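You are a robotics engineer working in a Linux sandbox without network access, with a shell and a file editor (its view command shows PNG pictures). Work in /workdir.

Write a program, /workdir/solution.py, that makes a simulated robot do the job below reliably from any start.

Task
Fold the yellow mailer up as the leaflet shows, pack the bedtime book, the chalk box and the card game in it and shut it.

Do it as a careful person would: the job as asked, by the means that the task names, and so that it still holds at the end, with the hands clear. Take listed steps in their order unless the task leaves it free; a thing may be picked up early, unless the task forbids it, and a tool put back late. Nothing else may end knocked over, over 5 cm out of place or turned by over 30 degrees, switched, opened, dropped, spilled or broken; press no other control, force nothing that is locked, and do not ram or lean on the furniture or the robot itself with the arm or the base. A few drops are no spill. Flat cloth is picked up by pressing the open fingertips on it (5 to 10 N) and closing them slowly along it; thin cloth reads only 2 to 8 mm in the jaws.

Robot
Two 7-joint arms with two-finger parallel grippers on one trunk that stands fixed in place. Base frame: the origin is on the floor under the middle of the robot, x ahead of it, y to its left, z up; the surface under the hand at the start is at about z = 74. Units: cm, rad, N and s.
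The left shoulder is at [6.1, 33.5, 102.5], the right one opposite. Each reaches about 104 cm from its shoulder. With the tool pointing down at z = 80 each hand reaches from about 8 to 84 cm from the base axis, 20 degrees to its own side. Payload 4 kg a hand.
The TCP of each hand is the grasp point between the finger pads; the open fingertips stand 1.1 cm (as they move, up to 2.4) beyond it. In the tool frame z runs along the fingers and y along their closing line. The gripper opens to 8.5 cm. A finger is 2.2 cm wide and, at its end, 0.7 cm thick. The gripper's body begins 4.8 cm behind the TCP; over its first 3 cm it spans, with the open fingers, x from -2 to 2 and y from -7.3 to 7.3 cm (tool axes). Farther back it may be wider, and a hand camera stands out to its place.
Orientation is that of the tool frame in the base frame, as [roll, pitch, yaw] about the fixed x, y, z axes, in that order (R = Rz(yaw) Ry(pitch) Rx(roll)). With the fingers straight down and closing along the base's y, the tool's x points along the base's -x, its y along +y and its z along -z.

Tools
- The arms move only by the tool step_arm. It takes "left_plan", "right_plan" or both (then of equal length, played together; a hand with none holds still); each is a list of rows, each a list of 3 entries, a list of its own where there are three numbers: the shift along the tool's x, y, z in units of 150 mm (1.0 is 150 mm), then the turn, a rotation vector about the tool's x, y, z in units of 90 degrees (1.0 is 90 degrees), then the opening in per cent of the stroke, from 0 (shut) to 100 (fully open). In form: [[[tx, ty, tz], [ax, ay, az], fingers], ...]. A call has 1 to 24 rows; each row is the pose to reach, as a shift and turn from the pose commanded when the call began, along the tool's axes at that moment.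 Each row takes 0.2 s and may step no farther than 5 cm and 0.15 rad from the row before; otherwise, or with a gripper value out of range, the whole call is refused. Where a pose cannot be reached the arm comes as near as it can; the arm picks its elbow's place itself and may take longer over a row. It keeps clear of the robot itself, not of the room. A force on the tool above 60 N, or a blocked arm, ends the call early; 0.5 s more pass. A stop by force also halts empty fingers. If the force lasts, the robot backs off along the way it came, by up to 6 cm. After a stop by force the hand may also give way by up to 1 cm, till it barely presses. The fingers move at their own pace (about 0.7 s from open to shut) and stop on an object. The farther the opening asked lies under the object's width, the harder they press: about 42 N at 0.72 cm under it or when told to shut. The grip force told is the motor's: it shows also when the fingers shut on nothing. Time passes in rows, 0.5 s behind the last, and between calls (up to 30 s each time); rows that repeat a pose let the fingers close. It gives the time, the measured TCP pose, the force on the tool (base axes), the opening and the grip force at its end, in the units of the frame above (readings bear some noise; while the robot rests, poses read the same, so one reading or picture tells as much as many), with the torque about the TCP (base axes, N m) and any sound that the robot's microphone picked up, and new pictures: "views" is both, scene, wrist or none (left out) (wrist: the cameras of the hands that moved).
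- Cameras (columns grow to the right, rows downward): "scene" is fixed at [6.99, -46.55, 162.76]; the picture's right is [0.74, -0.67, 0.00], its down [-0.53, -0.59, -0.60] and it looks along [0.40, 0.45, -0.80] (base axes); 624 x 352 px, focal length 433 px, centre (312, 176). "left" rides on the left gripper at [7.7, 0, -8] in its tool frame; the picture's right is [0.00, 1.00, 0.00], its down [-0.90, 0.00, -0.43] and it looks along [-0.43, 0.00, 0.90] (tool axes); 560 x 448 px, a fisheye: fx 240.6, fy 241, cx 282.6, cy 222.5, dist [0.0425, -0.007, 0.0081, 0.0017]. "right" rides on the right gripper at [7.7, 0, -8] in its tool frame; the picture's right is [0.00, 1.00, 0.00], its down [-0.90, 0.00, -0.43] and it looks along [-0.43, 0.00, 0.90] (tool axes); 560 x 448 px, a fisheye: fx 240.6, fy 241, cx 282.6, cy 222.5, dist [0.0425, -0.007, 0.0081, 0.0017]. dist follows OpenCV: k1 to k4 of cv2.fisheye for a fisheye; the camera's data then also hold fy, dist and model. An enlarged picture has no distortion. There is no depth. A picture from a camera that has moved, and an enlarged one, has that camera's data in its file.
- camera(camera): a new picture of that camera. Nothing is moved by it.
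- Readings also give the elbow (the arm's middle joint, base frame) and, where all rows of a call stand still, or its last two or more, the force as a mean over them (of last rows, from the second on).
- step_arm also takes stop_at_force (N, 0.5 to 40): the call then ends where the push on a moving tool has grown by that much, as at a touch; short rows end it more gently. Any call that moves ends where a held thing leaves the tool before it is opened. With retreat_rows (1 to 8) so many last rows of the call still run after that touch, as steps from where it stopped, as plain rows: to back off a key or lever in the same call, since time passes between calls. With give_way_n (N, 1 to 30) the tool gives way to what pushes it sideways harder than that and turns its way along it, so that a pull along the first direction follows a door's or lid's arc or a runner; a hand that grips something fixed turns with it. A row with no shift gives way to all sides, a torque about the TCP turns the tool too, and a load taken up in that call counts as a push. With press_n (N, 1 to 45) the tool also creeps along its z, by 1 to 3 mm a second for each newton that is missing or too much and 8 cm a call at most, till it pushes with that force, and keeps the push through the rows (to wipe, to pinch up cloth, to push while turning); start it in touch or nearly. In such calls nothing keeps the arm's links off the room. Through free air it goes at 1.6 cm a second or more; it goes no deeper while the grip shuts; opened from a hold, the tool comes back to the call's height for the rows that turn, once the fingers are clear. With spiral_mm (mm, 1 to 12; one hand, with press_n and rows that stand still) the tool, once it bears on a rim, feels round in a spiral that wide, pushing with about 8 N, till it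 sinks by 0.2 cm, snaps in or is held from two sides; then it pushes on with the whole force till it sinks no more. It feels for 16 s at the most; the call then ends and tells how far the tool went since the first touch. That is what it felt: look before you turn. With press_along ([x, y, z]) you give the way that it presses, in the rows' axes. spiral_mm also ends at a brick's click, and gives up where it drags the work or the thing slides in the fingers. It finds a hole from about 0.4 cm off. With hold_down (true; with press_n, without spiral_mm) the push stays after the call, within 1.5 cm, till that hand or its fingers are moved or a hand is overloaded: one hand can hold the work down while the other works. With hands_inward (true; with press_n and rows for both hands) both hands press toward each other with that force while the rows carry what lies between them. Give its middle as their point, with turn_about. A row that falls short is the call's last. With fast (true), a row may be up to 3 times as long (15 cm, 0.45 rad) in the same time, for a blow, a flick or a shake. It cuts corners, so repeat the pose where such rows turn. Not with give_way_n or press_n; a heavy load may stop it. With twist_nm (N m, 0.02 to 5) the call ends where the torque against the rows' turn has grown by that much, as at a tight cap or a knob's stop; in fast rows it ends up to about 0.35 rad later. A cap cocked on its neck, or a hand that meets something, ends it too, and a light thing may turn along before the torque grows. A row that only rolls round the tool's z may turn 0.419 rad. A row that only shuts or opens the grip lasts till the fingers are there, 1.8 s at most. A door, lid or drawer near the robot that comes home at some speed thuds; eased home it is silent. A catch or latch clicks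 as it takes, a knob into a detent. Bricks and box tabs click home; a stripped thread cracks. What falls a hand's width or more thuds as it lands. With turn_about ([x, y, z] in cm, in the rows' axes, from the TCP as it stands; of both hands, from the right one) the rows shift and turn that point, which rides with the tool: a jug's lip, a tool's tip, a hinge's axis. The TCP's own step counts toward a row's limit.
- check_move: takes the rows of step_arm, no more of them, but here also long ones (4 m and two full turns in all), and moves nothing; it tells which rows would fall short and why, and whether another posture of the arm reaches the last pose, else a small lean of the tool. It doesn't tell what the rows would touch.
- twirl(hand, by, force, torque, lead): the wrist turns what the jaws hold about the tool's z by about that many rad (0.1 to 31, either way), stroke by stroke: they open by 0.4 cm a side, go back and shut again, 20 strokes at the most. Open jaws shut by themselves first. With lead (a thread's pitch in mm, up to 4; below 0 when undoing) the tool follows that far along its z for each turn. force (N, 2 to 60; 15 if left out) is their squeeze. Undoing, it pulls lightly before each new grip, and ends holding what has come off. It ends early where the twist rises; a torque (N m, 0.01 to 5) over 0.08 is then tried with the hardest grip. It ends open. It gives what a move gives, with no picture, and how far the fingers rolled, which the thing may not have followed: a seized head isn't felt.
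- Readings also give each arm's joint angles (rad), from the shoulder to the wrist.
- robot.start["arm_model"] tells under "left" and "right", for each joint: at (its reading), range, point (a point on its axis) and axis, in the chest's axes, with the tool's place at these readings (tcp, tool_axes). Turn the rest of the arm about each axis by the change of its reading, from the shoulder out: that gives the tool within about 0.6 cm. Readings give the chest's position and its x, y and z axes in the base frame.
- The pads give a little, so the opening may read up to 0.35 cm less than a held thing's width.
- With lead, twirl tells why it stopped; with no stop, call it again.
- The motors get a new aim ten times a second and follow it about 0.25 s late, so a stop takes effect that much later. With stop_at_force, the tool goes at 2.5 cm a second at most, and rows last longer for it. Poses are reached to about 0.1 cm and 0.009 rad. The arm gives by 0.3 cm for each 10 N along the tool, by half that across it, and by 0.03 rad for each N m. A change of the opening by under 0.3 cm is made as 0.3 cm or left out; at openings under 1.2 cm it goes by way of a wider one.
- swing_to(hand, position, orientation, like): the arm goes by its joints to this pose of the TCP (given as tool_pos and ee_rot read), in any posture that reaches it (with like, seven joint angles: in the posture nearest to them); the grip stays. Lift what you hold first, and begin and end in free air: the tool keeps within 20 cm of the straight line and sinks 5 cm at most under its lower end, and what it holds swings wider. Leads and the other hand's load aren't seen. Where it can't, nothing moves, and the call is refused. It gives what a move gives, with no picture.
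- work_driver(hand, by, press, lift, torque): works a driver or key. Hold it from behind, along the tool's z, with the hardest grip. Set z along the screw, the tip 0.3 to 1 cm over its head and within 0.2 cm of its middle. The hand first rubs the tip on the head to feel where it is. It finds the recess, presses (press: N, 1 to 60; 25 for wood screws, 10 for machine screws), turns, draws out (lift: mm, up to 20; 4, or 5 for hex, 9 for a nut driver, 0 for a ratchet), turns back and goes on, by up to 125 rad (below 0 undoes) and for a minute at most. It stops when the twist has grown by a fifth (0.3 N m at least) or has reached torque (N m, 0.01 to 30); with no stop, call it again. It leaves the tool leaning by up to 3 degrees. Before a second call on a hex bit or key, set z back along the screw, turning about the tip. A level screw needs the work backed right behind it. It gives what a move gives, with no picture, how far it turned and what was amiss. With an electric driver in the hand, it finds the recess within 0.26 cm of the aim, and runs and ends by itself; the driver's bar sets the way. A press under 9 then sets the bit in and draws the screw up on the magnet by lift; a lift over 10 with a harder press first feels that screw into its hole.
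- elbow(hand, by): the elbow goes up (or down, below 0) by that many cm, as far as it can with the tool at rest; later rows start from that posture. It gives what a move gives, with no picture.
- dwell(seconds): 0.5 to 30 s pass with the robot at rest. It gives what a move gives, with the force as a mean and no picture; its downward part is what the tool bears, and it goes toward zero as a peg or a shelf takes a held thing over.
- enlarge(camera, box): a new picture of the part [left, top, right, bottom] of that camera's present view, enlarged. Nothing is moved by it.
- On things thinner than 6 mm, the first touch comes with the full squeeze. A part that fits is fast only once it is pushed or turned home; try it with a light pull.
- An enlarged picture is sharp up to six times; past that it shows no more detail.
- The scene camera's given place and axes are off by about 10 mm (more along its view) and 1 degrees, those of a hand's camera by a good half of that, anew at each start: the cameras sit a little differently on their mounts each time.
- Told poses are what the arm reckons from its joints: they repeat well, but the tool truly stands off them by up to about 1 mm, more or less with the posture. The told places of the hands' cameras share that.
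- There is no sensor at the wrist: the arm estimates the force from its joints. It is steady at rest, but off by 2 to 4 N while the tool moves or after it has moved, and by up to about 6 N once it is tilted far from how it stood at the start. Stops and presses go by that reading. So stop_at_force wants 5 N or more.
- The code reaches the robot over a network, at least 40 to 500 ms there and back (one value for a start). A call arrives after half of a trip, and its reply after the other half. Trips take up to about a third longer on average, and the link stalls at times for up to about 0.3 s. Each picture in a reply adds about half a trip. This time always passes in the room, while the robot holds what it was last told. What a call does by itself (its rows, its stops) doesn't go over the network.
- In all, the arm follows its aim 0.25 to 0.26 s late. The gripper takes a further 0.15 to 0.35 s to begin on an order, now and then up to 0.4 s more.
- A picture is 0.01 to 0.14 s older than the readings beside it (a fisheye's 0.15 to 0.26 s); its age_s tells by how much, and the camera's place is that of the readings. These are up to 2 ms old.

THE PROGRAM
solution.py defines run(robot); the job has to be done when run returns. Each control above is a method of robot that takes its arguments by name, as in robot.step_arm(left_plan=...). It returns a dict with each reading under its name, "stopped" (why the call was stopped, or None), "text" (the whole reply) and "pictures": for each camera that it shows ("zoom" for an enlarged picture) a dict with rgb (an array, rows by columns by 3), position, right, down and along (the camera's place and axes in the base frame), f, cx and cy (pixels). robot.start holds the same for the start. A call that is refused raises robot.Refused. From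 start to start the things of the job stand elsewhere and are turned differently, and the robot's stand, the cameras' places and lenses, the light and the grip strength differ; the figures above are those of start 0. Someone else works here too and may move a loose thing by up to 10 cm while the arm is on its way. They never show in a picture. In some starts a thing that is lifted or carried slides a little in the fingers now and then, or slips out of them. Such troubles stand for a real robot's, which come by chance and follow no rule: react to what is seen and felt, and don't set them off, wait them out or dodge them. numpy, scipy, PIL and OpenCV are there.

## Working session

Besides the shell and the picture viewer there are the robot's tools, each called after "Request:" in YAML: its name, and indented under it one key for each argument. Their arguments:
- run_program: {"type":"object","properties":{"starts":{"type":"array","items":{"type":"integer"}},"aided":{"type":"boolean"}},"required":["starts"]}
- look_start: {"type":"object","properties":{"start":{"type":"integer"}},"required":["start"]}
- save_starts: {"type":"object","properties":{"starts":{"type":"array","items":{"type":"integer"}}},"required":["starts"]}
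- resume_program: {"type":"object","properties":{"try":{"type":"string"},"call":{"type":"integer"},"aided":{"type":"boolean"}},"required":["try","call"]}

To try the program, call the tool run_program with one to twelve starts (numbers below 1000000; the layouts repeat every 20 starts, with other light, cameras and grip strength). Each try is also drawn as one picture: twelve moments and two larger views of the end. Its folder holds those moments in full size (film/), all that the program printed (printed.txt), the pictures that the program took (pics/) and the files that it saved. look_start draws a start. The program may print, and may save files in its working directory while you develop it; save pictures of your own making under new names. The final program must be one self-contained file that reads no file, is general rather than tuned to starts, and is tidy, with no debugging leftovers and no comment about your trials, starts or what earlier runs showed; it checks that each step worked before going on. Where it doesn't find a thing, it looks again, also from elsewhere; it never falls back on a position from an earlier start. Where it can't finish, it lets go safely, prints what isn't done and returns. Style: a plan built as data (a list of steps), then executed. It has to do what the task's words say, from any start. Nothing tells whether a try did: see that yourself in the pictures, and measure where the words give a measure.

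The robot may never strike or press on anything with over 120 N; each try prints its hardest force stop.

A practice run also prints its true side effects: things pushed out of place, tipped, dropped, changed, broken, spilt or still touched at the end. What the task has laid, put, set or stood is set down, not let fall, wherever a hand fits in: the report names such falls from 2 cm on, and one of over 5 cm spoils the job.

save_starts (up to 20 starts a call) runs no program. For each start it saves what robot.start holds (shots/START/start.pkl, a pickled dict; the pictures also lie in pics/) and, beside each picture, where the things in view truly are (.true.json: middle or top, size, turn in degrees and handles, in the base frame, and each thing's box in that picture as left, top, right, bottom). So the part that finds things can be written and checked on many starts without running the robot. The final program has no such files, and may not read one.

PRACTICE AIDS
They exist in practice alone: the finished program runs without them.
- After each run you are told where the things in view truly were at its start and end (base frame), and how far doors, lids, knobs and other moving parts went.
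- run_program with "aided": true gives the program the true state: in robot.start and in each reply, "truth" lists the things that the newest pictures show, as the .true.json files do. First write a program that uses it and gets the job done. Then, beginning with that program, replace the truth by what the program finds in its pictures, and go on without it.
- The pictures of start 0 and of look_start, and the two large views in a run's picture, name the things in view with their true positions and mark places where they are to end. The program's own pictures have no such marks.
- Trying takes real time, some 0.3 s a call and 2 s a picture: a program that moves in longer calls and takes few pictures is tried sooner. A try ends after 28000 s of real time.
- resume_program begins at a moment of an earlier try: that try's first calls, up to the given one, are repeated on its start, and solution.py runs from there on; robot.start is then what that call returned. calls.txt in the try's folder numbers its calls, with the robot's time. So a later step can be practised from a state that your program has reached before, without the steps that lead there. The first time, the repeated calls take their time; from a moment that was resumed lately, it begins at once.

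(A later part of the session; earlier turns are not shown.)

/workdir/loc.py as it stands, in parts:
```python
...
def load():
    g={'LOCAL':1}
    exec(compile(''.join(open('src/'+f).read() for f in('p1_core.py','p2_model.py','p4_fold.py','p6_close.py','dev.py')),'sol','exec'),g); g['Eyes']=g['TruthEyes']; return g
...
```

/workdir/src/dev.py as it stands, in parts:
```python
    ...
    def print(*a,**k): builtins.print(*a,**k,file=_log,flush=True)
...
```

```bash
cd /workdir && cat src/p2_model.py src/p4_fold.py
```

```text
# ---------------------------------------------------------------- the mailer

# The mailer's frame: origin under the middle of its base, u toward the lid, v to the left, z up.
# A panel hangs on its parent by a crease through `hinge` and lies flat in the direction `out`.
Panel = namedtuple("Panel", "parent hinge out outline")
CARD = 0.3


def mirrored(half):
    return half + [(u, -v) for u, v in reversed(half)]


def blank():
    panels = {
        "base": Panel(None, (0, 0), (1, 0), mirrored([(-6.15, 9.83), (6.15, 9.83)])),
        "front": Panel("base", (-6.15, 0), (-1, 0), mirrored([(-13.4, 9.5), (-6.15, 9.5)])),
        "back": Panel("base", (6.15, 0), (1, 0), mirrored([(6.15, 9.5), (13.45, 9.5)])),
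        "lid": Panel("back", (13.45, 0), (1, 0), mirrored([(13.45, 8.7), (25.39, 8.7)])),
        "tuck": Panel("lid", (25.39, 0), (1, 0),
                      mirrored([(25.39, 8.25), (30.3, 8.25), (31.6, 7.75), (32.2, 6.4)])),
    }
    ear = [(6.45, 9.5), (6.45, 15.13), (11.9, 15.13), (13.15, 12.7), (13.15, 9.5)]
    wing = [(13.75, 8.7), (13.95, 10.2), (14.7, 11.8), (16.3, 13.55), (18.5, 15.0), (22.4, 15.0),
            (24.8, 8.7)]
    for side, hand in HANDS.items():
        for name, parent, hinge, outline in [
            ("front ear", "front", (-6.15, 9.5), [(-u, v) for u, v in ear]),
            ("back ear", "back", (6.15, 9.5), ear),
            ("wing", "lid", (13.45, 8.7), wing),
            ("outer", "base", (0, 9.83), [(-6.25, 9.83), (-6.25, 17.12), (6.25, 17.12), (6.25, 9.83)]),
            ("top", f"{hand} outer", (0, 17.12), [(-5.9, 17.12), (-5.9, 17.82), (5.9, 17.82), (5.9, 17.12)]),
            ("inner", f"{hand} top", (0, 17.82), [(-5.9, 17.82), (-5.65, 24.92), (5.65, 24.92), (5.9, 17.82)]),
        ]:
            panels[f"{hand} {name}"] = Panel(parent, (hinge[0], side * hinge[1]), (0, side),
                                             [(u, side * v) for u, v in outline])
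    return panels


PANELS = blank()


class Crease(namedtuple("Crease", "point out up")):
    """A crease in the room: its flap points along `out` when flat and along `up` at 90 degrees."""

    def toward(self, angle):
        return self.out * cos(angle) + self.up * sin(angle)

    def at(self, angle, radius, behind=0.0):
        """A point of the flap at this angle, or `behind` its outer face."""
        return self.point + self.toward(angle) * radius + self.toward(angle - 90) * behind

    def moved(self, shift):
        return self._replace(point=self.point + shift)


class Mailer:
    """Where the mailer lies and how far each crease is folded (degrees)."""

    def __init__(self, origin, yaw, angles=()):
        self.origin, self.yaw = np.array(origin, float), yaw
        self.angles = dict.fromkeys(PANELS, 0.0)
        self.angles.update(angles)

    @property
    def rot(self):
        return turn(UP, self.yaw)

    def along(self, u, v, z):
        return self.rot @ vec(u, v, z)

    def at(self, u, v, z):
        return self.origin + self.along(u, v, z)

    def folded(self, angles):
        return Mailer(self.origin, self.yaw, {**self.angles, **angles})

    def frames(self):
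        """For each panel, the rotation and shift that take its flat points (u, v, 0) into the room."""
        frames = {"base": (self.rot, self.origin + UP * CARD / 2)}
        for name, panel in PANELS.items():
            if panel.parent:
                rot, shift = frames[panel.parent]
                fold = turn((panel.out[1], -panel.out[0], 0), self.angles[name])
                hinge = vec(*panel.hinge, 0)
                frames[name] = (rot @ fold, shift + rot @ (hinge - fold @ hinge))
        return frames

    def crease(self, name):
        panel = PANELS[name]
        rot, shift = self.frames()[panel.parent]
        return Crease(rot @ vec(*panel.hinge, 0) + shift, rot @ vec(*panel.out, 0), rot[:, 2])


# ---------------------------------------------------------------- hand movements

SET_TIME = 6.0  # seconds for which a fold is held; card keeps about 0.6 of a held fold


class Job:
    """The robot, what it knows of the mailer, and the small moves that the steps are made of."""

    def __init__(self, robot):
        self.arms = Arms(robot)
        self.eyes = Eyes(robot, self.arms)
        self.box = None

    def axes(self, wrist, camera):
        return tool_axes(self.box.along(*wrist), self.box.along(*camera))

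    def tip(self, place, rot, gap, step=4.0, finger=None):
        return tip_way(self.box.at(*place), rot, gap, step, finger and self.box.along(*finger))

    def parked(self, side):
        """Beside and above the mailer, out of every flap's way, with the camera on it."""
        return self.tip((-2, 23 * side, 27), self.axes((0, side * 1.1, 1), (0, -side, 0)), OPEN)

    def withdrawn(self, side, distance, step=2.0):
        return self.arms.shifted(side, -distance * self.arms.aim[side].rot[:, 2], step)

    def press(self, side, u, v, gap, lean):
        """Pin the blank to the table with both fingertips."""
        rot = self.axes((0, side * sin(lean), cos(lean)), (0, -side, 0))
        touch = CARD + 1.1 * sin(lean)
        near = self.tip((u, v, touch + 1), rot, gap, 2.0)
        return [near._replace(pos=near.pos - 8 * rot[:, 2], step=4.0), near,
                self.tip((u, v, touch - 1.3), rot, gap, 0.6)]

    def let_up(self, side):
        up = self.arms.shifted(side, 2.3 * UP, 1.0)
        return [up, up._replace(pos=up.pos - 8 * up.rot[:, 2], step=3.0)]

    def lift_edge(self, side, crease, length, camera):
        """Raise a flap that lies flat: one pad bears on its edge and takes it along by friction."""
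        rot = tool_axes(crease.toward(82), self.box.along(*camera))

        def pad(angle, radius, height, step):
            return tip_way(crease.at(angle, radius) + (height - CARD / 2) * UP, rot, 3.5, step, crease.out)

        clear, bearing = length + 0.8, length - 0.9
        self.arms.go(side, pad(0, clear, 7, 4.0), pad(0, clear, 0.8, 2.5), pad(0, clear, -0.2, 0.5), pad(0, bearing, -0.2, 0.4))
        self.arms.go(side, pad(5, bearing, -0.2, 0.35), pad(13, bearing, -0.2, 0.7),
                     *[pad(a, bearing + 0.003 * a, -0.2, 1.5) for a in np.linspace(22, 70, 6)])
        self.arms.wait(SET_TIME / 2)
        self.arms.go(side, pad(50, length, -0.2, 2.0), pad(35, clear, -0.2, 2.0), pad(10, clear, 0, 1.5))


def backed_off(way, distance):
    return way._replace(pos=way.pos - distance * way.rot[:, 2], step=4.0)


def behind(crease, angle, length, overlap, rot, step=1.5):
    """Shut fingers, turned as given, against the outer face of a flap, `overlap` in from its far edge."""
    wrist = -rot[:, 2]
    slope = max(angle, np.degrees(np.arctan2(wrist @ crease.up, wrist @ crease.out)))
    normal = crease.toward(slope - 90)
    corners = vec((1.1, 0.75, 0), (0.8, 1.3, -0.5))
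    stand_off = max(corners[:, :2] @ abs(normal @ rot)[:2] - corners[:, 2] * (normal @ rot)[2]) + CARD / 2
    return tip_way(crease.at(angle, length) - overlap * crease.toward(slope) + stand_off * normal, rot, 0.0, step)


def square(job, goal):
    arms, box = job.arms, job.box

    def on_blank(side, share, height, step):
        at = Mailer(box.origin + 1.1 * share * (goal - box.origin), box.yaw * (0.5 - 1.25 * share))
        rot = tool_axes(at.along(0, side * sin(30), cos(30)), at.along(0, -side, 0))
        return tip_way(at.at(0, 11.5 * side, CARD + 0.55 + height), rot, 2.0, step)

    arms.together({side: [on_blank(side, 0, 8, 4.0), on_blank(side, 0, 1, 3.0), on_blank(side, 0, -0.9, 0.6)] for side in HANDS})
    arms.together({side: [on_blank(side, share, -0.9, 4.5) for share in np.linspace(0, 1, 16)] for side in HANDS})
    job.box = Mailer(goal, 0)
    arms.together({side: [on_blank(side, 1, 1, 0.8), on_blank(side, 1, 10, 4.0), job.parked(side)] for side in HANDS})


def raise_front(job, fold=165):
    arms, box = job.arms, job.box
    crease = box.crease("front").moved(box.along(0, -3.5, 0))
    arms.go(LEFT, *job.press(LEFT, 7, 3, 5.0, 45))
    job.lift_edge(RIGHT, crease, 7.25, (0, 1, 0))
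    rot = tool_axes(crease.toward(82), box.along(0, 1, 0))

    def pushing(angle, step=1.5):
        return behind(crease, angle, np.interp(angle, (40, 70), (6.9, 7.25)), np.interp(angle, (90, 150), (1.7, 2.2)), rot, step)

    arms.go(RIGHT, arms.shifted(RIGHT, box.along(-0.5, 0, 5)), arms.shifted(RIGHT, box.along(-4, 0, 5))._replace(gap=0))
    low = pushing(16)
    arms.go(RIGHT, low._replace(pos=low.pos + 1.2 * crease.out), low._replace(step=0.6), *[pushing(a) for a in np.linspace(24, fold, 16)])
    arms.wait(SET_TIME + 3)
    arms.go(RIGHT, *[pushing(a) for a in np.linspace(fold, 75, 9)], backed_off(pushing(75), 8), job.parked(RIGHT))


def on_ear(box, wall, ear, gap=0.0, step=2.0):
    """The right jaws round the right back ear, from its far edge."""
    rise = box.crease("back").toward(wall)
    crease = box.folded({"back": wall}).crease("right back ear")
    return tip_way(crease.at(ear, 2.8) + 3.8 * rise, tool_axes(crease.toward(ear) + 0.38 * rise, rise), gap, step)


def raise_back(job):
    arms, box = job.arms, job.box
    job.lift_edge(RIGHT, box.crease("right back ear").moved(box.along(3.6, 0, 0)), 5.63, (1, 0, 0))
    arms.go(RIGHT, on_ear(box, 0, 55, 3.5, 1.0))
    arms.jaws(RIGHT, 0)
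    arms.go(LEFT, *job.let_up(LEFT), *job.press(LEFT, 0, 17.5, OPEN, 50))
    path = [on_ear(box, wall, np.interp(wall, (0, 20, 90, 125, 160), (55, 42, 0, -12, -54))) for wall in np.linspace(7, 160, 23)]
    arms.go(RIGHT, *path, path[-1]._replace(pos=path[-1].pos + 1.0 * box.crease("back").toward(255), step=0.3))
    arms.wait(SET_TIME + 3)
    arms.go(RIGHT, *path[:12:-1])
    arms.jaws(RIGHT, 3.5)
    arms.go(RIGHT, job.withdrawn(RIGHT, 7), job.parked(RIGHT))


def fold_ear(job, side, wall, fold=156):
    arms, box = job.arms, job.box.folded({"front": 90, "back": 88})
    crease = box.crease(f"{HANDS[side]} {wall} ear").moved(2.5 * UP)

    def pushing(angle, step=1.5):
        steep = 1.3 if wall == "front" else np.interp(angle, (20, 100), (0.6, 0.75))
        return behind(crease, angle, 5.63, 1.4, tool_axes(crease.toward(np.interp(angle, (20, 100), (0, 24))) + steep * UP, UP), step)

    start = min(-40, job.box.angles[f"{HANDS[side]} {wall} ear"] - 15)
    first = pushing(start, 2.5)
    first = first._replace(pos=first.pos - 1.0 * crease.up)
    arms.go(side, backed_off(first, 9), first)
    arms.go(side, *[pushing(a) for a in np.linspace(start, fold, 17)])
    arms.wait(SET_TIME)
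    arms.go(side, *[pushing(a) for a in np.linspace(fold, 60, 8)], backed_off(pushing(60), 10))


def stand_back(job, side):
    arms = job.arms

    def on_wing(box, angle, gap, step):
        rise = box.crease("lid").toward(box.angles["lid"])
        crease = box.crease(f"{HANDS[side]} wing")
        return tip_way(crease.at(angle, 3.0) + 6.0 * rise, tool_axes(crease.toward(angle) + 0.8 * rise, rise), gap, step)

    around = on_wing(job.box, -5, 6.0, 2.5)
    arms.go(side, backed_off(around, 8), around)
    upright = on_wing(job.box.folded({"back": 91, "lid": 0}), -28, 0, 0.5)
    arms.go(side, upright._replace(gap=2.0))
    arms.jaws(side, 0)
    arms.wait(SET_TIME / 2)
    arms.go(side, on_wing(job.box.folded({"back": 91, "lid": 0}), -10, 0, 0.5))
    arms.jaws(side, 5)
    arms.go(side, job.withdrawn(side, 6, 3.0), job.parked(side))


def on_front(job, side, box, gap, step):
    rot = tool_axes(box.along(0, side * sin(40), cos(40)), box.along(0, -side, 0))
    return tip_way(box.at(-6.15, 3.5 * side, 4.9), rot, gap, step)


def hold_front(job, side):
    arms = job.arms
    grip = on_front(job, side, job.box, 4.0, 1.5)
    arms.go(side, job.parked(side), grip._replace(pos=grip.pos + 6 * UP, step=4.0), grip)
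    arms.jaws(side, 0)


def let_go(job, side, gap=3.0):
    job.arms.jaws(side, gap)
    job.arms.go(side, job.withdrawn(side, 8, 2.5), job.parked(side))


def tilted(job, side, degrees):
    """The hand that holds the mailer, turned about the base's edge on its own side."""
    at, pivot, rot = job.arms.aim[side], job.box.at(0, 9.83 * side, 0), turn(job.box.along(-side, 0, 0), degrees)
    return Way(pivot + rot @ (at.pos - pivot), rot @ at.rot, at.gap, 0.3)


def roll_side(job, side):
    arms, box = job.arms, job.box
    root = box.crease(f"{HANDS[side]} outer").moved(box.along(-0.5, 0, 0))

    def ridge(outer, inner):
        return root._replace(point=root.at(outer, 7.29) + 0.7 * root.toward((outer + inner) / 2))

    def lifting(outer, inner, step=1.5):
        lean, roll = np.interp(outer, (20, 80), (42, 0)), np.interp(outer, (20, 70), (70, 0))
        rot = job.axes((-0.27, side * sin(lean), cos(lean)), (-cos(roll), -side * sin(roll), 0))
        return behind(ridge(outer, inner), inner, 7.1, 2.6, rot, step)

    upright = job.axes((-0.27, 0, 1), (-1, 0, 0))

    def rolling(outer, inner, backing, step=0.8):
        touch = ridge(outer, inner).at(inner, 4.0, CARD / 2)
        return tip_way(touch, upright, backing - (touch - root.point) @ root.out, step, -root.out)

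    level = arms.aim[-side]._replace(step=0.3)
    under = lifting(16, 16)
    arms.together({-side: [tilted(job, -side, 9)], side: [under._replace(pos=under.pos + 3 * root.out + 10 * UP, step=4.0)]})
    arms.go(side, under._replace(pos=under.pos + 3 * root.out, step=3.0), under, lifting(18, 30), lifting(20, 45))
    arms.go(-side, level)
    arms.go(side, *[lifting(a, a + np.interp(a, (20, 70), (35, 60))) for a in range(20, 71, 10)])
    arms.go(side, rolling(80, 145, 2.5, 1.0), rolling(90, 160, 2.5, 1.0),
            *[rolling(92, inner, np.interp(inner, (205, 230), (2.2, 0.3))) for inner in range(170, 231, 10)])


def lock_side(job, side):
    arms = job.arms
    upright = job.axes((-0.27, 0, 1), (-1, 0, 0))

    def astride(gap, height, step=0.6):
        return job.tip((-0.5, side * (10.0 - max(gap, 1.0) / 2), height), upright, gap, step)

    arms.go(side, astride(3.2, 4.2), astride(3.4, 2.0))
    arms.go(side, *[astride(gap, 2.0) for gap in np.repeat((2.6, 2.0, 1.4, 0.3), 3)])
    arms.go(side, astride(0.3, 0.7, 0.2))
    arms.wait(SET_TIME / 2)
    arms.jaws(side, 2.5)
    arms.go(side, astride(0, 10, 2.0)._replace(gap=2.5), astride(0, 10))
    arms.go(side, astride(0, 8.3), astride(0, 7.0, 0.3))
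    arms.go(side, astride(0, 12, 2.0), job.parked(side))


def let_up(job, side):
    job.arms.go(side, *job.let_up(side), job.parked(side))


def slide(job, side, goal):
    """Bring the mailer, held by its front wall, square to the robot at this place."""
    at, back = job.arms.aim[side], job.box.rot.T
    job.arms.go(side, Way(goal + back @ (at.pos - job.box.origin), back @ at.rot, at.gap, 0.6))
    job.box = Mailer(goal, 0, job.box.angles)
```

```bash
cd /workdir && cat src/p5_pack.py src/p6_close.py src/dev.py; cat build.sh; nproc; free -g
```

```text
# ---------------------------------------------------------------- packing

Gift = namedtuple("Gift", "name length width")
GIFTS = [Gift("bedtime book", 8.0, 5.6), Gift("chalk box", 9.2, 4.8), Gift("card game", 8.8, 5.6)]
THICK = 1.6


def pack(job, level):
    arms, gift = job.arms, GIFTS[level]
    foot, heading = job.eyes.gift(gift)
    heading = (heading - 15) % 180 + 15
    rot = tool_axes(UP, vec(cos(heading), sin(heading), 0))
    clear, grip = gift.width + 2.0, gift.width - 0.35
    arms.go(RIGHT, tip_way(foot + 16 * UP, rot, clear), tip_way(foot + 4 * UP, rot, clear, 3.0))
    arms.go(RIGHT, tip_way(foot + 0.25 * UP, rot, grip, 1.0)._replace(gap=clear))
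    arms.jaws(RIGHT, grip)
    square_on = job.axes((0, 0, 1), (-1, 0, 0))
    floor = CARD + level * THICK + 0.25
    arms.go(RIGHT, arms.shifted(RIGHT, 14 * UP, 2.0), job.tip((0.3, -20, 14), square_on, grip), job.tip((0.3, 0, 14), square_on, grip, 3.0), carrying=True)
    arms.go(RIGHT, job.tip((0.3, 0, floor + 1.5), square_on, grip, 2.0), carrying=True)
    arms.move({RIGHT: [job.tip((0.3, 0, floor - 0.15), square_on, grip, 0.3)]}, stop_at_force=8)
    arms.jaws(RIGHT, gift.width + 1.5)
    arms.go(RIGHT, arms.shifted(RIGHT, (14 - floor) * UP, 2.5), job.tip((0, -20, 16), square_on, clear))


# ---------------------------------------------------------------- shutting

def bend_tuck(job, fold=132):
    arms = job.arms
    around = on_tuck(job, RIGHT, 0, 0, 5.0)
    arms.go(RIGHT, backed_off(around, 10), around)
    arms.jaws(RIGHT, 0)
    arms.go(RIGHT, *[on_tuck(job, RIGHT, *pair, 0) for pair in np.linspace((0, 0), (-25, fold), 16)])
    arms.wait(SET_TIME)
    arms.go(RIGHT, *[on_tuck(job, RIGHT, *pair, 0) for pair in np.linspace((-25, fold), HELD, 8)])
    arms.go(RIGHT, arms.shifted(RIGHT, -0.4 * UP, 0.2))


HELD = (-4, 68)


def on_tuck(job, side, lid, tuck, gap, step=2.0):
    crease = job.box.folded({"back": 90, "lid": lid}).crease("tuck")
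    outward, length = job.box.along(0, side, 0), crease.toward(tuck)
    return tip_way(crease.at(tuck, 3.5) + 5.4 * outward, tool_axes(outward + 0.55 * length, -side * length), gap, step)


def hand_over(job):
    arms = job.arms
    around = on_tuck(job, LEFT, *HELD, 3.0)
    arms.go(LEFT, backed_off(around, 10), around)
    arms.jaws(LEFT, 0)
    arms.go(LEFT, arms.shifted(LEFT, -0.4 * UP, 0.2))
    let_go(job, RIGHT)


def free_tuck(job):
    job.arms.go(LEFT, on_tuck(job, LEFT, 0, 80, 0, 0.4))
    let_go(job, LEFT, 1.6)


def fold_wing(job, side, fold=162):
    arms = job.arms
    crease = job.box.folded({"back": 90, "lid": 0}).crease(f"{HANDS[side]} wing").moved(6.0 * UP)
    rot = tool_axes(crease.out + 0.3 * UP, UP)

    def pushing(angle, step=1.5):
        touch = behind(crease, angle, 6.3, 1.5, rot)
        pad = touch.pos + rot[:, 2] * tip_reach(0)
        return tip_way(pad, rot, 6.5, step, crease.up)

    def pinching(angle, play=0.0, step=1.5):
        pad = crease.at(angle, 4.8, CARD / 2) + 0.3 * crease.out
        return tip_way(pad, rot, (pad - crease.point) @ crease.up + CARD / 2 + play, step, crease.up)

    first = pushing(-35, 2.5)
    arms.go(side, backed_off(first, 8), first)
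    arms.go(side, *[pushing(a) for a in np.linspace(-35, 85, 11)],
            *[pinching(a, np.interp(a, (100, 135), (1.5, 0))) for a in np.linspace(100, fold, 10)])
    arms.wait(SET_TIME + 2)
    arms.go(side, *[pinching(a, np.interp(a, (100, 135), (1.5, 0))) for a in np.linspace(fold, 80, 10)])
    arms.go(side, job.withdrawn(side, 8, 3.0))


def back_up(job):
    rot = job.axes((0.42, -0.9, 1), (1, 0, 0))
    job.arms.go(RIGHT, job.tip((9, -14, 14), rot, 0), job.tip((9, 1, 12), rot, 0), job.tip((9, 1, 4), rot, 0, 2.5), job.tip((7.35, 1, 4), rot, 0, 0.5))


def tuck_in(job, fold=118):
    arms = job.arms

    def astride(lid, tuck, clear=0.0, step=0.6):
        box = job.box.folded({"back": 90, "lid": lid})
        crease = box.crease("tuck")
        on_lid, on_flap = crease.at(0, -4.3, CARD / 2), crease.at(tuck, 4.3, CARD / 2)
        lean = max(-12, lid + tuck / 2 - 90)
        away = box.along(-sin(lean), 0, cos(lean))
        rot = tool_axes(away + box.along(0, 0.7, 0), box.along(0, -1, 0))
        return tip_way(on_flap + (0.63 + clear) * away + box.along(0, -0.9, 0), rot, np.linalg.norm(on_lid - on_flap), step, box.along(-1, 0, 0))

    lid, tuck = job.box.angles["lid"], job.box.angles["tuck"]
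    above = astride(lid, tuck, 3, 4.0)
    arms.go(LEFT, above._replace(pos=above.pos + job.box.along(0, 18, 2)), above, astride(lid, tuck, 0, 1.0))
    arms.go(LEFT, *[astride(a, tuck + 2, 0, 1.0) for a in np.linspace(lid, 42, 10)])
    back_up(job)
    arms.go(LEFT, *[astride(*pair) for pair in np.linspace((42, tuck + 2), (46, fold), 10)])
    arms.go(LEFT, *[astride(a, fold - 0.25 * (a - 46)) for a in np.linspace(46, 63, 6)])
    arms.go(LEFT, *[astride(*pair) for pair in np.linspace((63, fold - 4), (68, 70), 6)], *[astride(*pair) for pair in np.linspace((68, 70), (90, 5), 9)])
    arms.wait(SET_TIME / 2)
    arms.go(LEFT, arms.shifted(LEFT, 3 * UP, 1.0))


def press_lid(job):
    rot = job.axes((0, 0.7, 1), (0, -1, 0))
    job.arms.go(LEFT, job.tip((-4.3, -0.9, 11), rot, 0))
    job.arms.go(LEFT, job.tip((-4.3, -0.9, 7.3), rot, 0, 0.4))
    job.arms.wait(SET_TIME / 2)
    job.arms.go(LEFT, job.tip((-4.3, -0.9, 11), rot, 0, 0.6), job.tip((-4.3, 4, 18), rot, 0), job.parked(LEFT))
    job.arms.go(RIGHT, job.arms.shifted(RIGHT, job.box.along(2, 0, 0), 1.0), job.arms.shifted(RIGHT, job.box.along(2, 0, 14)), job.parked(RIGHT))


# ---------------------------------------------------------------- DEV
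import builtins
np.set_printoptions(precision=1,suppress=True,linewidth=200)
if 'LOCAL' not in globals():
    _log=open('log.txt','w')
    def print(*a,**k): builtins.print(*a,**k,file=_log,flush=True)
def _short(n): return n.replace('yellow mailer ','').replace('lid wing','wing').replace('wall top','top').replace(' wall','').replace(' flap','')
_T={}
def truth_update(r):
    for x in r.get('truth') or []: _T[x['name']]=x
    return {x['name']:x for x in r.get('truth') or []}
def truth_box():
    m=_T['yellow mailer']
    return Mailer((*m['centre'][:2],74.0),(m['yaw']+90+90)%180-90,{_short(k):x['now'] for k,x in _T.items() if 'now' in x and k.startswith('yellow')})
def box_text(b):
    return '(%.1f %.1f %.1f) '%(*b.origin[:2],b.yaw)+' '.join('%s=%d'%(''.join(w[0] for w in k.split()),round(v)) for k,v in b.angles.items() if abs(v)>1.5)
_prev={}
class Spy:
    def __init__(s,r): s.r=r; s.n=0; s.start=r.start; s.Refused=r.Refused; truth_update(r.start)
    def __getattr__(s,name):
        def call(**k):
            import sys
            r=getattr(s.r,name)(**k); s.n+=1; t=truth_update(r)
            if name=='camera' and 'LOCAL' not in globals():
                import pickle
                p=dict(r['pictures'][k['camera']]); p['rgb']=cv2.imencode('.png',p['rgb'])[1]
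                pickle.dump(dict(n=s.n,cam=k['camera'],pic=p,truth=dict(_T),fresh=list(t)),open('looks.pkl','ab'))
            if name in('step_arm','dwell'):
                f=sys._getframe(1)
                while f.f_code.co_name in('play','move','go','together','jaws','wait'): f=f.f_back
                now={''.join(w[0] for w in _short(k).split()):x['now'] for k,x in t.items() if 'now' in x}
                m=_T['yellow mailer']
                for w,e in(('back',1),('front',-1)):
                    x=t.get('yellow mailer right %s ear'%w) or t.get('yellow mailer left %s ear'%w)
                    if x and w[0] not in now:
                        d=turn(UP,m['yaw']+90).T@x['axis']*(e if 'left' in x['name'] else -e); now[w[0]]=(np.degrees(np.arctan2(d[2],e*d[0]))+30)%360-30
                ch=' '.join('%s=%d'%(k,v) for k,v in now.items() if abs(v-_prev.get(k,0))>1.5)
                _prev.update({k:v for k,v in now.items() if abs(v-_prev.get(k,0))>1.5}); m=t.get('yellow mailer')
                extra=[l for l in r['text'].split('\n') if l and not l.startswith(('left_','right_','chest','clock')) and 'joints allow' not in l]
                print('[%d] %s:%d t%.0f'%(s.n,f.f_code.co_name,f.f_lineno-f.f_code.co_firstlineno,r['clock']),*['%s%s g%.1f e%d'%(h[0].upper(),np.round(r[h+'_force']).astype(int),r[h+'_finger_gap'],r[h+'_elbow'][2]) for h in('left','right') if h+'_plan' in k or name=='dwell'],
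                      '(%.1f %.1f %.1f %d t%d)'%(*m['centre'][:2],m['centre'][2]-74.1,m['yaw']+90,m['tilt']) if m else '',ch,extra or '',s.r.report() if hasattr(s.r,'report') and 'LOCAL' in globals() else '')
            return r
        return call
class TruthEyes:
    def __init__(s,robot,arms): s.robot=robot
def tlook(job):
    [job.arms.robot.camera(camera=c) for c in('left','right')]; job.box=truth_box(); print('LOOK',box_text(job.box))
if 'Eyes' not in globals(): Eyes=TruthEyes
def truth_gift(name):
    x=_T[name]; return vec(*x['centre'][:2],x['foot_top_z'][0]), x['yaw']+(90 if x['size'][1]>x['size'][0] else 0)
TruthEyes.gift=lambda s,g:truth_gift(g.name)
#!/bin/sh
cat src/p[1-7]*.py src/dev.py $1 > solution.py; python3 -c "compile(open('solution.py').read(),'s','exec')"
2
               total        used        free      shared  buff/cache   available
Mem:               3           0           3           0           0           3
Swap:              0           0           0
```

```bash
cd /workdir && cat e.py; echo ------; cat e_fold.py; echo -----; cat tr.py cam.py mont.py lg ed.py; ls runs | tr '\n' ' '; ls runs/032_start4; python3 -c "import cv2,scipy,numpy;print(cv2.__version__,scipy.__version__,numpy.__version__)"
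```

```text
def run(robot):
    job=Job(Spy(robot)); a=job.arms; tlook(job); c=Mailer(job.box.origin,0)
    def both(f):
        job.box=c; a.move({s:[f(s)] for s in HANDS}); tlook(job)
    both(lambda s:job.tip((2,13*s,25),job.axes((0,0.2*s,1),(-1,0,0)),OPEN))
    both(job.parked)
    both(lambda s:job.tip((6,16*s,24),job.axes((0,0.3*s,1),(1,0,0)),OPEN))
    both(job.parked)
    a.robot.camera(camera='scene')
    try:
      for g in GIFTS:
        foot,h=truth_gift(g.name); h=(h-15)%180+15; d=vec(cos(h),sin(h),0); rot=tool_axes(UP,d)
        if g is GIFTS[0]: a.move({-1:[tip_way(vec(58,-25,100),tool_axes(UP,vec(-1,0,0)),OPEN)]}); a.robot.camera(camera='right')
        for z,o in((12,-4),(3.5,0)):
            a.move({-1:[tip_way(foot+z*UP+o*d,rot,OPEN)]}); a.robot.camera(camera='right')
    except KeyError as e: print(e)
------
def run(robot):
    job=Job(Spy(robot)); job.box=truth_box(); a=job.arms
    try:
        square(job,vec(np.clip(job.box.origin[0],43,46),26,74)); tlook(job)
        for f,*x in [(raise_front,),(raise_back,),(hold_front,-1),(let_up,1),(fold_ear,1,'back'),(fold_ear,1,'front'),(hold_front,1),(let_go,-1),(fold_ear,-1,'back'),(fold_ear,-1,'front'),(stand_back,-1),(roll_side,-1),(hold_front,-1),(let_go,1),(roll_side,1),(let_go,-1)]:
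            f(job,*x); tlook(job); A=job.box.angles
            if A['front']<70 or f is raise_back and A['back']<70 or f is roll_side and A[HANDS[x[0]]+' top']<60: break
    except Failed as e: print('FAIL',e)
-----
import json,sys
def truth(s):
    out={}
    for c in ['scene','left','right']:
        d=json.load(open(f'shots/{s}/pics/000_{c}.true.json'))
        for k,v in d.items():
            if isinstance(v,list):
                for x in v: out[x['name']]=x
    return out
if __name__=='__main__':
    import pickle
    for s in range(20):
        t=truth(s)
        st=pickle.load(open(f'shots/{s}/start.pkl','rb'))
        print('---',s,st['left_tool_pos'],st['right_tool_pos'],st['chest position'],st['pictures']['scene']['position'])
        for k,x in t.items():
            if 'size' in x: print('  ',k,x.get('centre',x.get('top')),x['size'],x['yaw'],x.get('foot_top_z'))
        print('  ',[k.replace('yellow mailer ','') for k,x in t.items() if 'size' not in x])
import numpy as np, cv2
def project(c,P):
    d=np.asarray(P,float)-c['position']
    x,y,z=d@np.asarray(c['right']),d@np.asarray(c['down']),d@np.asarray(c['along'])
    if c.get('model')=='fisheye':
        r=np.hypot(x,y)+1e-9; th=np.arctan2(r,z); k=c['dist']; t2=th*th
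        s=th*(1+t2*(k[0]+t2*(k[1]+t2*(k[2]+t2*k[3]))))/r
    else: s=1/z
    return np.stack([c['cx']+c['f']*x*s,c['cy']+c.get('fy',c['f'])*y*s],-1)
import sys
from PIL import Image, ImageDraw
def mont(files,out,cols=3,scale=1.0,label=True):
    ims=[Image.open(f).convert('RGB') if isinstance(f,str) else f for f in files]
    w=max(i.width for i in ims);h=max(i.height for i in ims)
    rows=(len(ims)+cols-1)//cols
    W=Image.new('RGB',(w*cols,h*rows))
    for k,i in enumerate(ims):
        W.paste(i,((k%cols)*w,(k//cols)*h))
        if label and isinstance(files[k],str):
            ImageDraw.Draw(W).text(((k%cols)*w+3,(k//cols)*h+3),files[k].split('/')[-1],fill=(255,0,0))
    if scale!=1: W=W.resize((int(W.width*scale),int(W.height*scale)),Image.LANCZOS)
    W.save(out)
if __name__=='__main__':
    mont(sys.argv[4:],sys.argv[1],int(sys.argv[2]),float(sys.argv[3]))
#!/bin/sh
# lg [n runs] [width] [first line]
for d in $(ls -d runs/*/ | tail -${1:-1}); do echo $d $(date +%T); tail -n +${3:-1} $d/log.txt | cut -c1-${2:-190}; done
import re
class Ed:
    def __init__(s,f): s.f=f; s.s=open(f).read()
    def fn(s,new):
        new=new.strip('\n'); head=re.match(r'(def|class) \w+',new).group(0)
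        m0=re.search(r'^'+head+r'\b',s.s,re.M)
        if not m0: s.s=s.s.rstrip('\n')+'\n\n\n'+new+'\n'; return s.save()
        i=m0.start(); m=re.search(r'\n\n\n',s.s[i:]); s.s=s.s[:i]+new+(s.s[i+m.start():] if m else '\n'); return s.save()
    def rm(s,name):
        i=re.search(r'^(def|class) '+name+r'\b',s.s,re.M).start(); m=re.search(r'\n\n\n',s.s[i:]); s.s=s.s[:i]+(s.s[i+m.end():] if m else ''); return s.save()
    def rep(s,a,b,all=False):
        assert s.s.count(a)==1 or all and a in s.s,(s.s.count(a),a); s.s=s.s.replace(a,b); return s.save()
    def save(s): open(s.f,'w').write(s.s); return s
002_start1 003_start9 004_start9 005_start9 006_start9 007_start9 008_start9 009_start10 009_start6 009_start9 010_start10 010_start9 011_start9 012_start1 013_start1 013_start14 013_start4 013_start9 014_start9 015_start9 016_start9 017_start1 018_start1 019_start1 020_start1 021_start1 022_start1 023_start1 024_start1 024_start14 025_start1 026_start1 027_start1 028_start1 028_start4 029_start1 030_start1 031_start1 032_start12 032_start17 032_start4 032_start7 calls.txt
film
film.png
log.txt
looks.pkl
pics
printed.txt
solution.py
4.12.0 1.16.1 2.3.5
```

```bash
cd /workdir && cat > lk.py <<'E'
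import pickle,cv2,numpy as np
def looks(run):
    out=[]
    with open(f'/workdir/runs/{run}/looks.pkl','rb') as f:
        while True:
            try: d=pickle.load(f)
            except EOFError: break
            d['pic']['rgb']=cv2.imdecode(d['pic']['rgb'],1); out.append(d)
    return out
E
python3 - <<'E'
from lk import *
L=looks('032_start7')
for d in L: print(d['n'],d['cam'],np.round(d['pic']['position'],1),np.round(d['pic']['along'],2))
print({k:v for k,v in L[0]['pic'].items() if k!='rgb'})
for k,v in L[5]['truth'].items(): print(k,v)
ims=[d['pic']['rgb'] for d in L if d['cam']!='scene'][:8]
m=np.vstack([np.hstack(ims[0:8:2]),np.hstack(ims[1:8:2])])
cv2.imwrite('pics/m.png',m[...,::-1])
E
```

```text
1 left [ 35.5  16.1 115.6] [ 0.43 -0.   -0.9 ]
2 right [ 39.9 -32.6 115.8] [ 0.43 -0.   -0.9 ]
4 left [ 46.9  26.1 107.8] [ 0.43 -0.18 -0.88]
5 right [ 46.9  -3.8 107.8] [ 0.43  0.17 -0.89]
7 left [ 50.5  35.9 112.7] [-0.   -0.38 -0.92]
8 right [ 50.4 -13.3 112.7] [-0.    0.37 -0.93]
10 left [ 66.1  29.8 106.7] [-0.43 -0.26 -0.86]
11 right [ 66.   -7.1 106.7] [-0.43  0.25 -0.87]
13 left [ 50.4  36.  112.7] [ 0.   -0.38 -0.92]
14 right [ 50.3 -13.3 112.7] [ 0.    0.38 -0.93]
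15 scene [ 42.2 104.8 148.6] [ 0.14 -0.83 -0.53]
17 right [ 50.4 -25.1 109. ] [ 0.43 -0.   -0.9 ]
19 right [ 60.4 -21.8  95.5] [-0.01 -0.43 -0.9 ]
21 right [ 60.4 -17.8  87. ] [-0.01 -0.43 -0.9 ]
23 right [ 69.1 -21.9  95.5] [-0.01 -0.43 -0.9 ]
25 right [ 69.3 -18.   87. ] [-0.01 -0.43 -0.9 ]
27 right [ 77.7 -22.1  95.5] [-0.   -0.43 -0.9 ]
29 right [ 78.  -18.1  87. ] [-0.01 -0.43 -0.9 ]
{'position': array([ 35.47,  16.12, 115.55]), 'right': array([-0.0018,  1.    , -0.0016]), 'down': array([0.903 , 0.0024, 0.4297]), 'along': array([ 4.297e-01, -6.000e-04, -9.030e-01]), 'f': 240.6, 'cx': 282.6, 'cy': 222.5, 'fy': 241.0, 'dist': array([ 0.0425, -0.007 ,  0.0081,  0.0017]), 'model': 'fisheye', 'age_s': 0.2}
yellow mailer {'name': 'yellow mailer', 'centre': [52.5, 11.3, 74.1], 'size': [19.6, 12.3, 0.3], 'yaw': -85.0, 'tilt': 0, 'foot_top_z': [74.0, 74.3]}
bedtime book {'name': 'bedtime book', 'centre': [60.5, -25.4, 75.3], 'size': [5.6, 8.0, 1.6], 'yaw': -1.0, 'tilt': 0, 'foot_top_z': [74.5, 76.1]}
yellow mailer inside {'name': 'yellow mailer inside', 'top': [52.9, 11.3, 74.3], 'size': [15.2, 9.6], 'yaw': -85.0}
chalk box {'name': 'chalk box', 'centre': [69.3, -25.5, 75.3], 'size': [9.2, 4.8, 1.6], 'yaw': -91.0, 'tilt': 0, 'foot_top_z': [74.5, 76.1]}
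card game {'name': 'card game', 'centre': [78.1, -25.6, 75.3], 'size': [8.8, 5.6, 1.6], 'yaw': -91.0, 'tilt': 0, 'foot_top_z': [74.5, 76.1]}
yellow mailer front wall {'name': 'yellow mailer front wall', 'centre': [42.7, 10.4, 74.1], 'moves': 'turns', 'axis': [-0.09, 1.0, 0.0], 'pivot': [46.4, 10.7, 74.1], 'now': 0.0, 'shut_open': [90.0, 0.0]}
yellow mailer left front ear {'name': 'yellow mailer left front ear', 'centre': [41.7, 22.6, 74.1], 'handles': [[41.9, 24.8, 74.1]], 'moves': 'turns', 'axis': [1.0, 0.09, 0.0], 'pivot': [41.8, 19.8, 74.1], 'now': -0.0, 'shut_open': [90.0, 0.0]}
yellow mailer left outer wall {'name': 'yellow mailer left outer wall', 'centre': [51.2, 24.7, 74.1], 'moves': 'turns', 'axis': [1.0, 0.09, 0.0], 'pivot': [51.6, 21.1, 74.1], 'now': 0.0, 'shut_open': [90.0, 0.0]}
yellow mailer left wall top {'name': 'yellow mailer left wall top', 'centre': [50.9, 28.7, 74.1], 'moves': 'turns', 'axis': [1.0, 0.09, 0.0], 'pivot': [50.9, 28.3, 74.1], 'now': 0.0, 'shut_open': [90.0, 0.0]}
yellow mailer right front ear {'name': 'yellow mailer right front ear', 'centre': [44.0, -1.8, 74.1], 'handles': [[44.6, -3.9, 74.1]], 'moves': 'turns', 'axis': [-1.0, -0.09, 0.0], 'pivot': [43.5, 0.9, 74.1], 'now': -0.0, 'shut_open': [90.0, 0.0]}
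yellow mailer left inner wall {'name': 'yellow mailer left inner wall', 'centre': [50.5, 32.6, 74.1], 'handles': [[50.3, 35.4, 74.1]], 'moves': 'turns', 'axis': [1.0, 0.09, 0.0], 'pivot': [50.8, 29.0, 74.1], 'now': 0.0, 'shut_open': [90.0, 0.0]}
yellow mailer back wall {'name': 'yellow mailer back wall', 'centre': [62.3, 12.2, 74.1], 'moves': 'turns', 'axis': [0.09, -1.0, 0.0], 'pivot': [58.6, 11.8, 74.1], 'now': -0.0, 'shut_open': [90.0, 0.0]}
yellow mailer left back ear {'name': 'yellow mailer left back ear', 'centre': [61.0, 24.4, 74.1], 'handles': [[60.4, 26.5, 74.1]], 'moves': 'turns', 'axis': [1.0, 0.09, 0.0], 'pivot': [61.4, 21.6, 74.1], 'now': 0.0, 'shut_open': [90.0, 0.0]}
yellow mailer right outer wall {'name': 'yellow mailer right outer wall', 'centre': [53.7, -2.2, 74.1], 'moves': 'turns', 'axis': [-1.0, -0.09, 0.0], 'pivot': [53.4, 1.5, 74.1], 'now': 0.0, 'shut_open': [90.0, 0.0]}
gift tray {'name': 'gift tray', 'centre': [69.3, -25.5, 74.5], 'size': [15.0, 29.0, 1.0], 'yaw': -91.0, 'tilt': 0, 'foot_top_z': [74.0, 75.0]}
yellow mailer right inner wall {'name': 'yellow mailer right inner wall', 'centre': [54.4, -10.0, 74.1], 'handles': [[54.7, -12.9, 74.1]], 'moves': 'turns', 'axis': [-1.0, -0.09, 0.0], 'pivot': [54.1, -6.5, 74.1], 'now': 0.0, 'shut_open': [90.0, 0.0]}
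yellow mailer right wall top {'name': 'yellow mailer right wall top', 'centre': [54.1, -6.1, 74.1], 'moves': 'turns', 'axis': [-1.0, -0.09, 0.0], 'pivot': [54.0, -5.8, 74.1], 'now': 0.0, 'shut_open': [90.0, 0.0]}
yellow mailer right back ear {'name': 'yellow mailer right back ear', 'centre': [63.2, 0.0, 74.1], 'handles': [[63.0, -2.2, 74.1]], 'moves': 'turns', 'axis': [-1.0, -0.09, 0.0], 'pivot': [63.2, 2.7, 74.1], 'now': 0.0, 'shut_open': [90.0, 0.0]}
```

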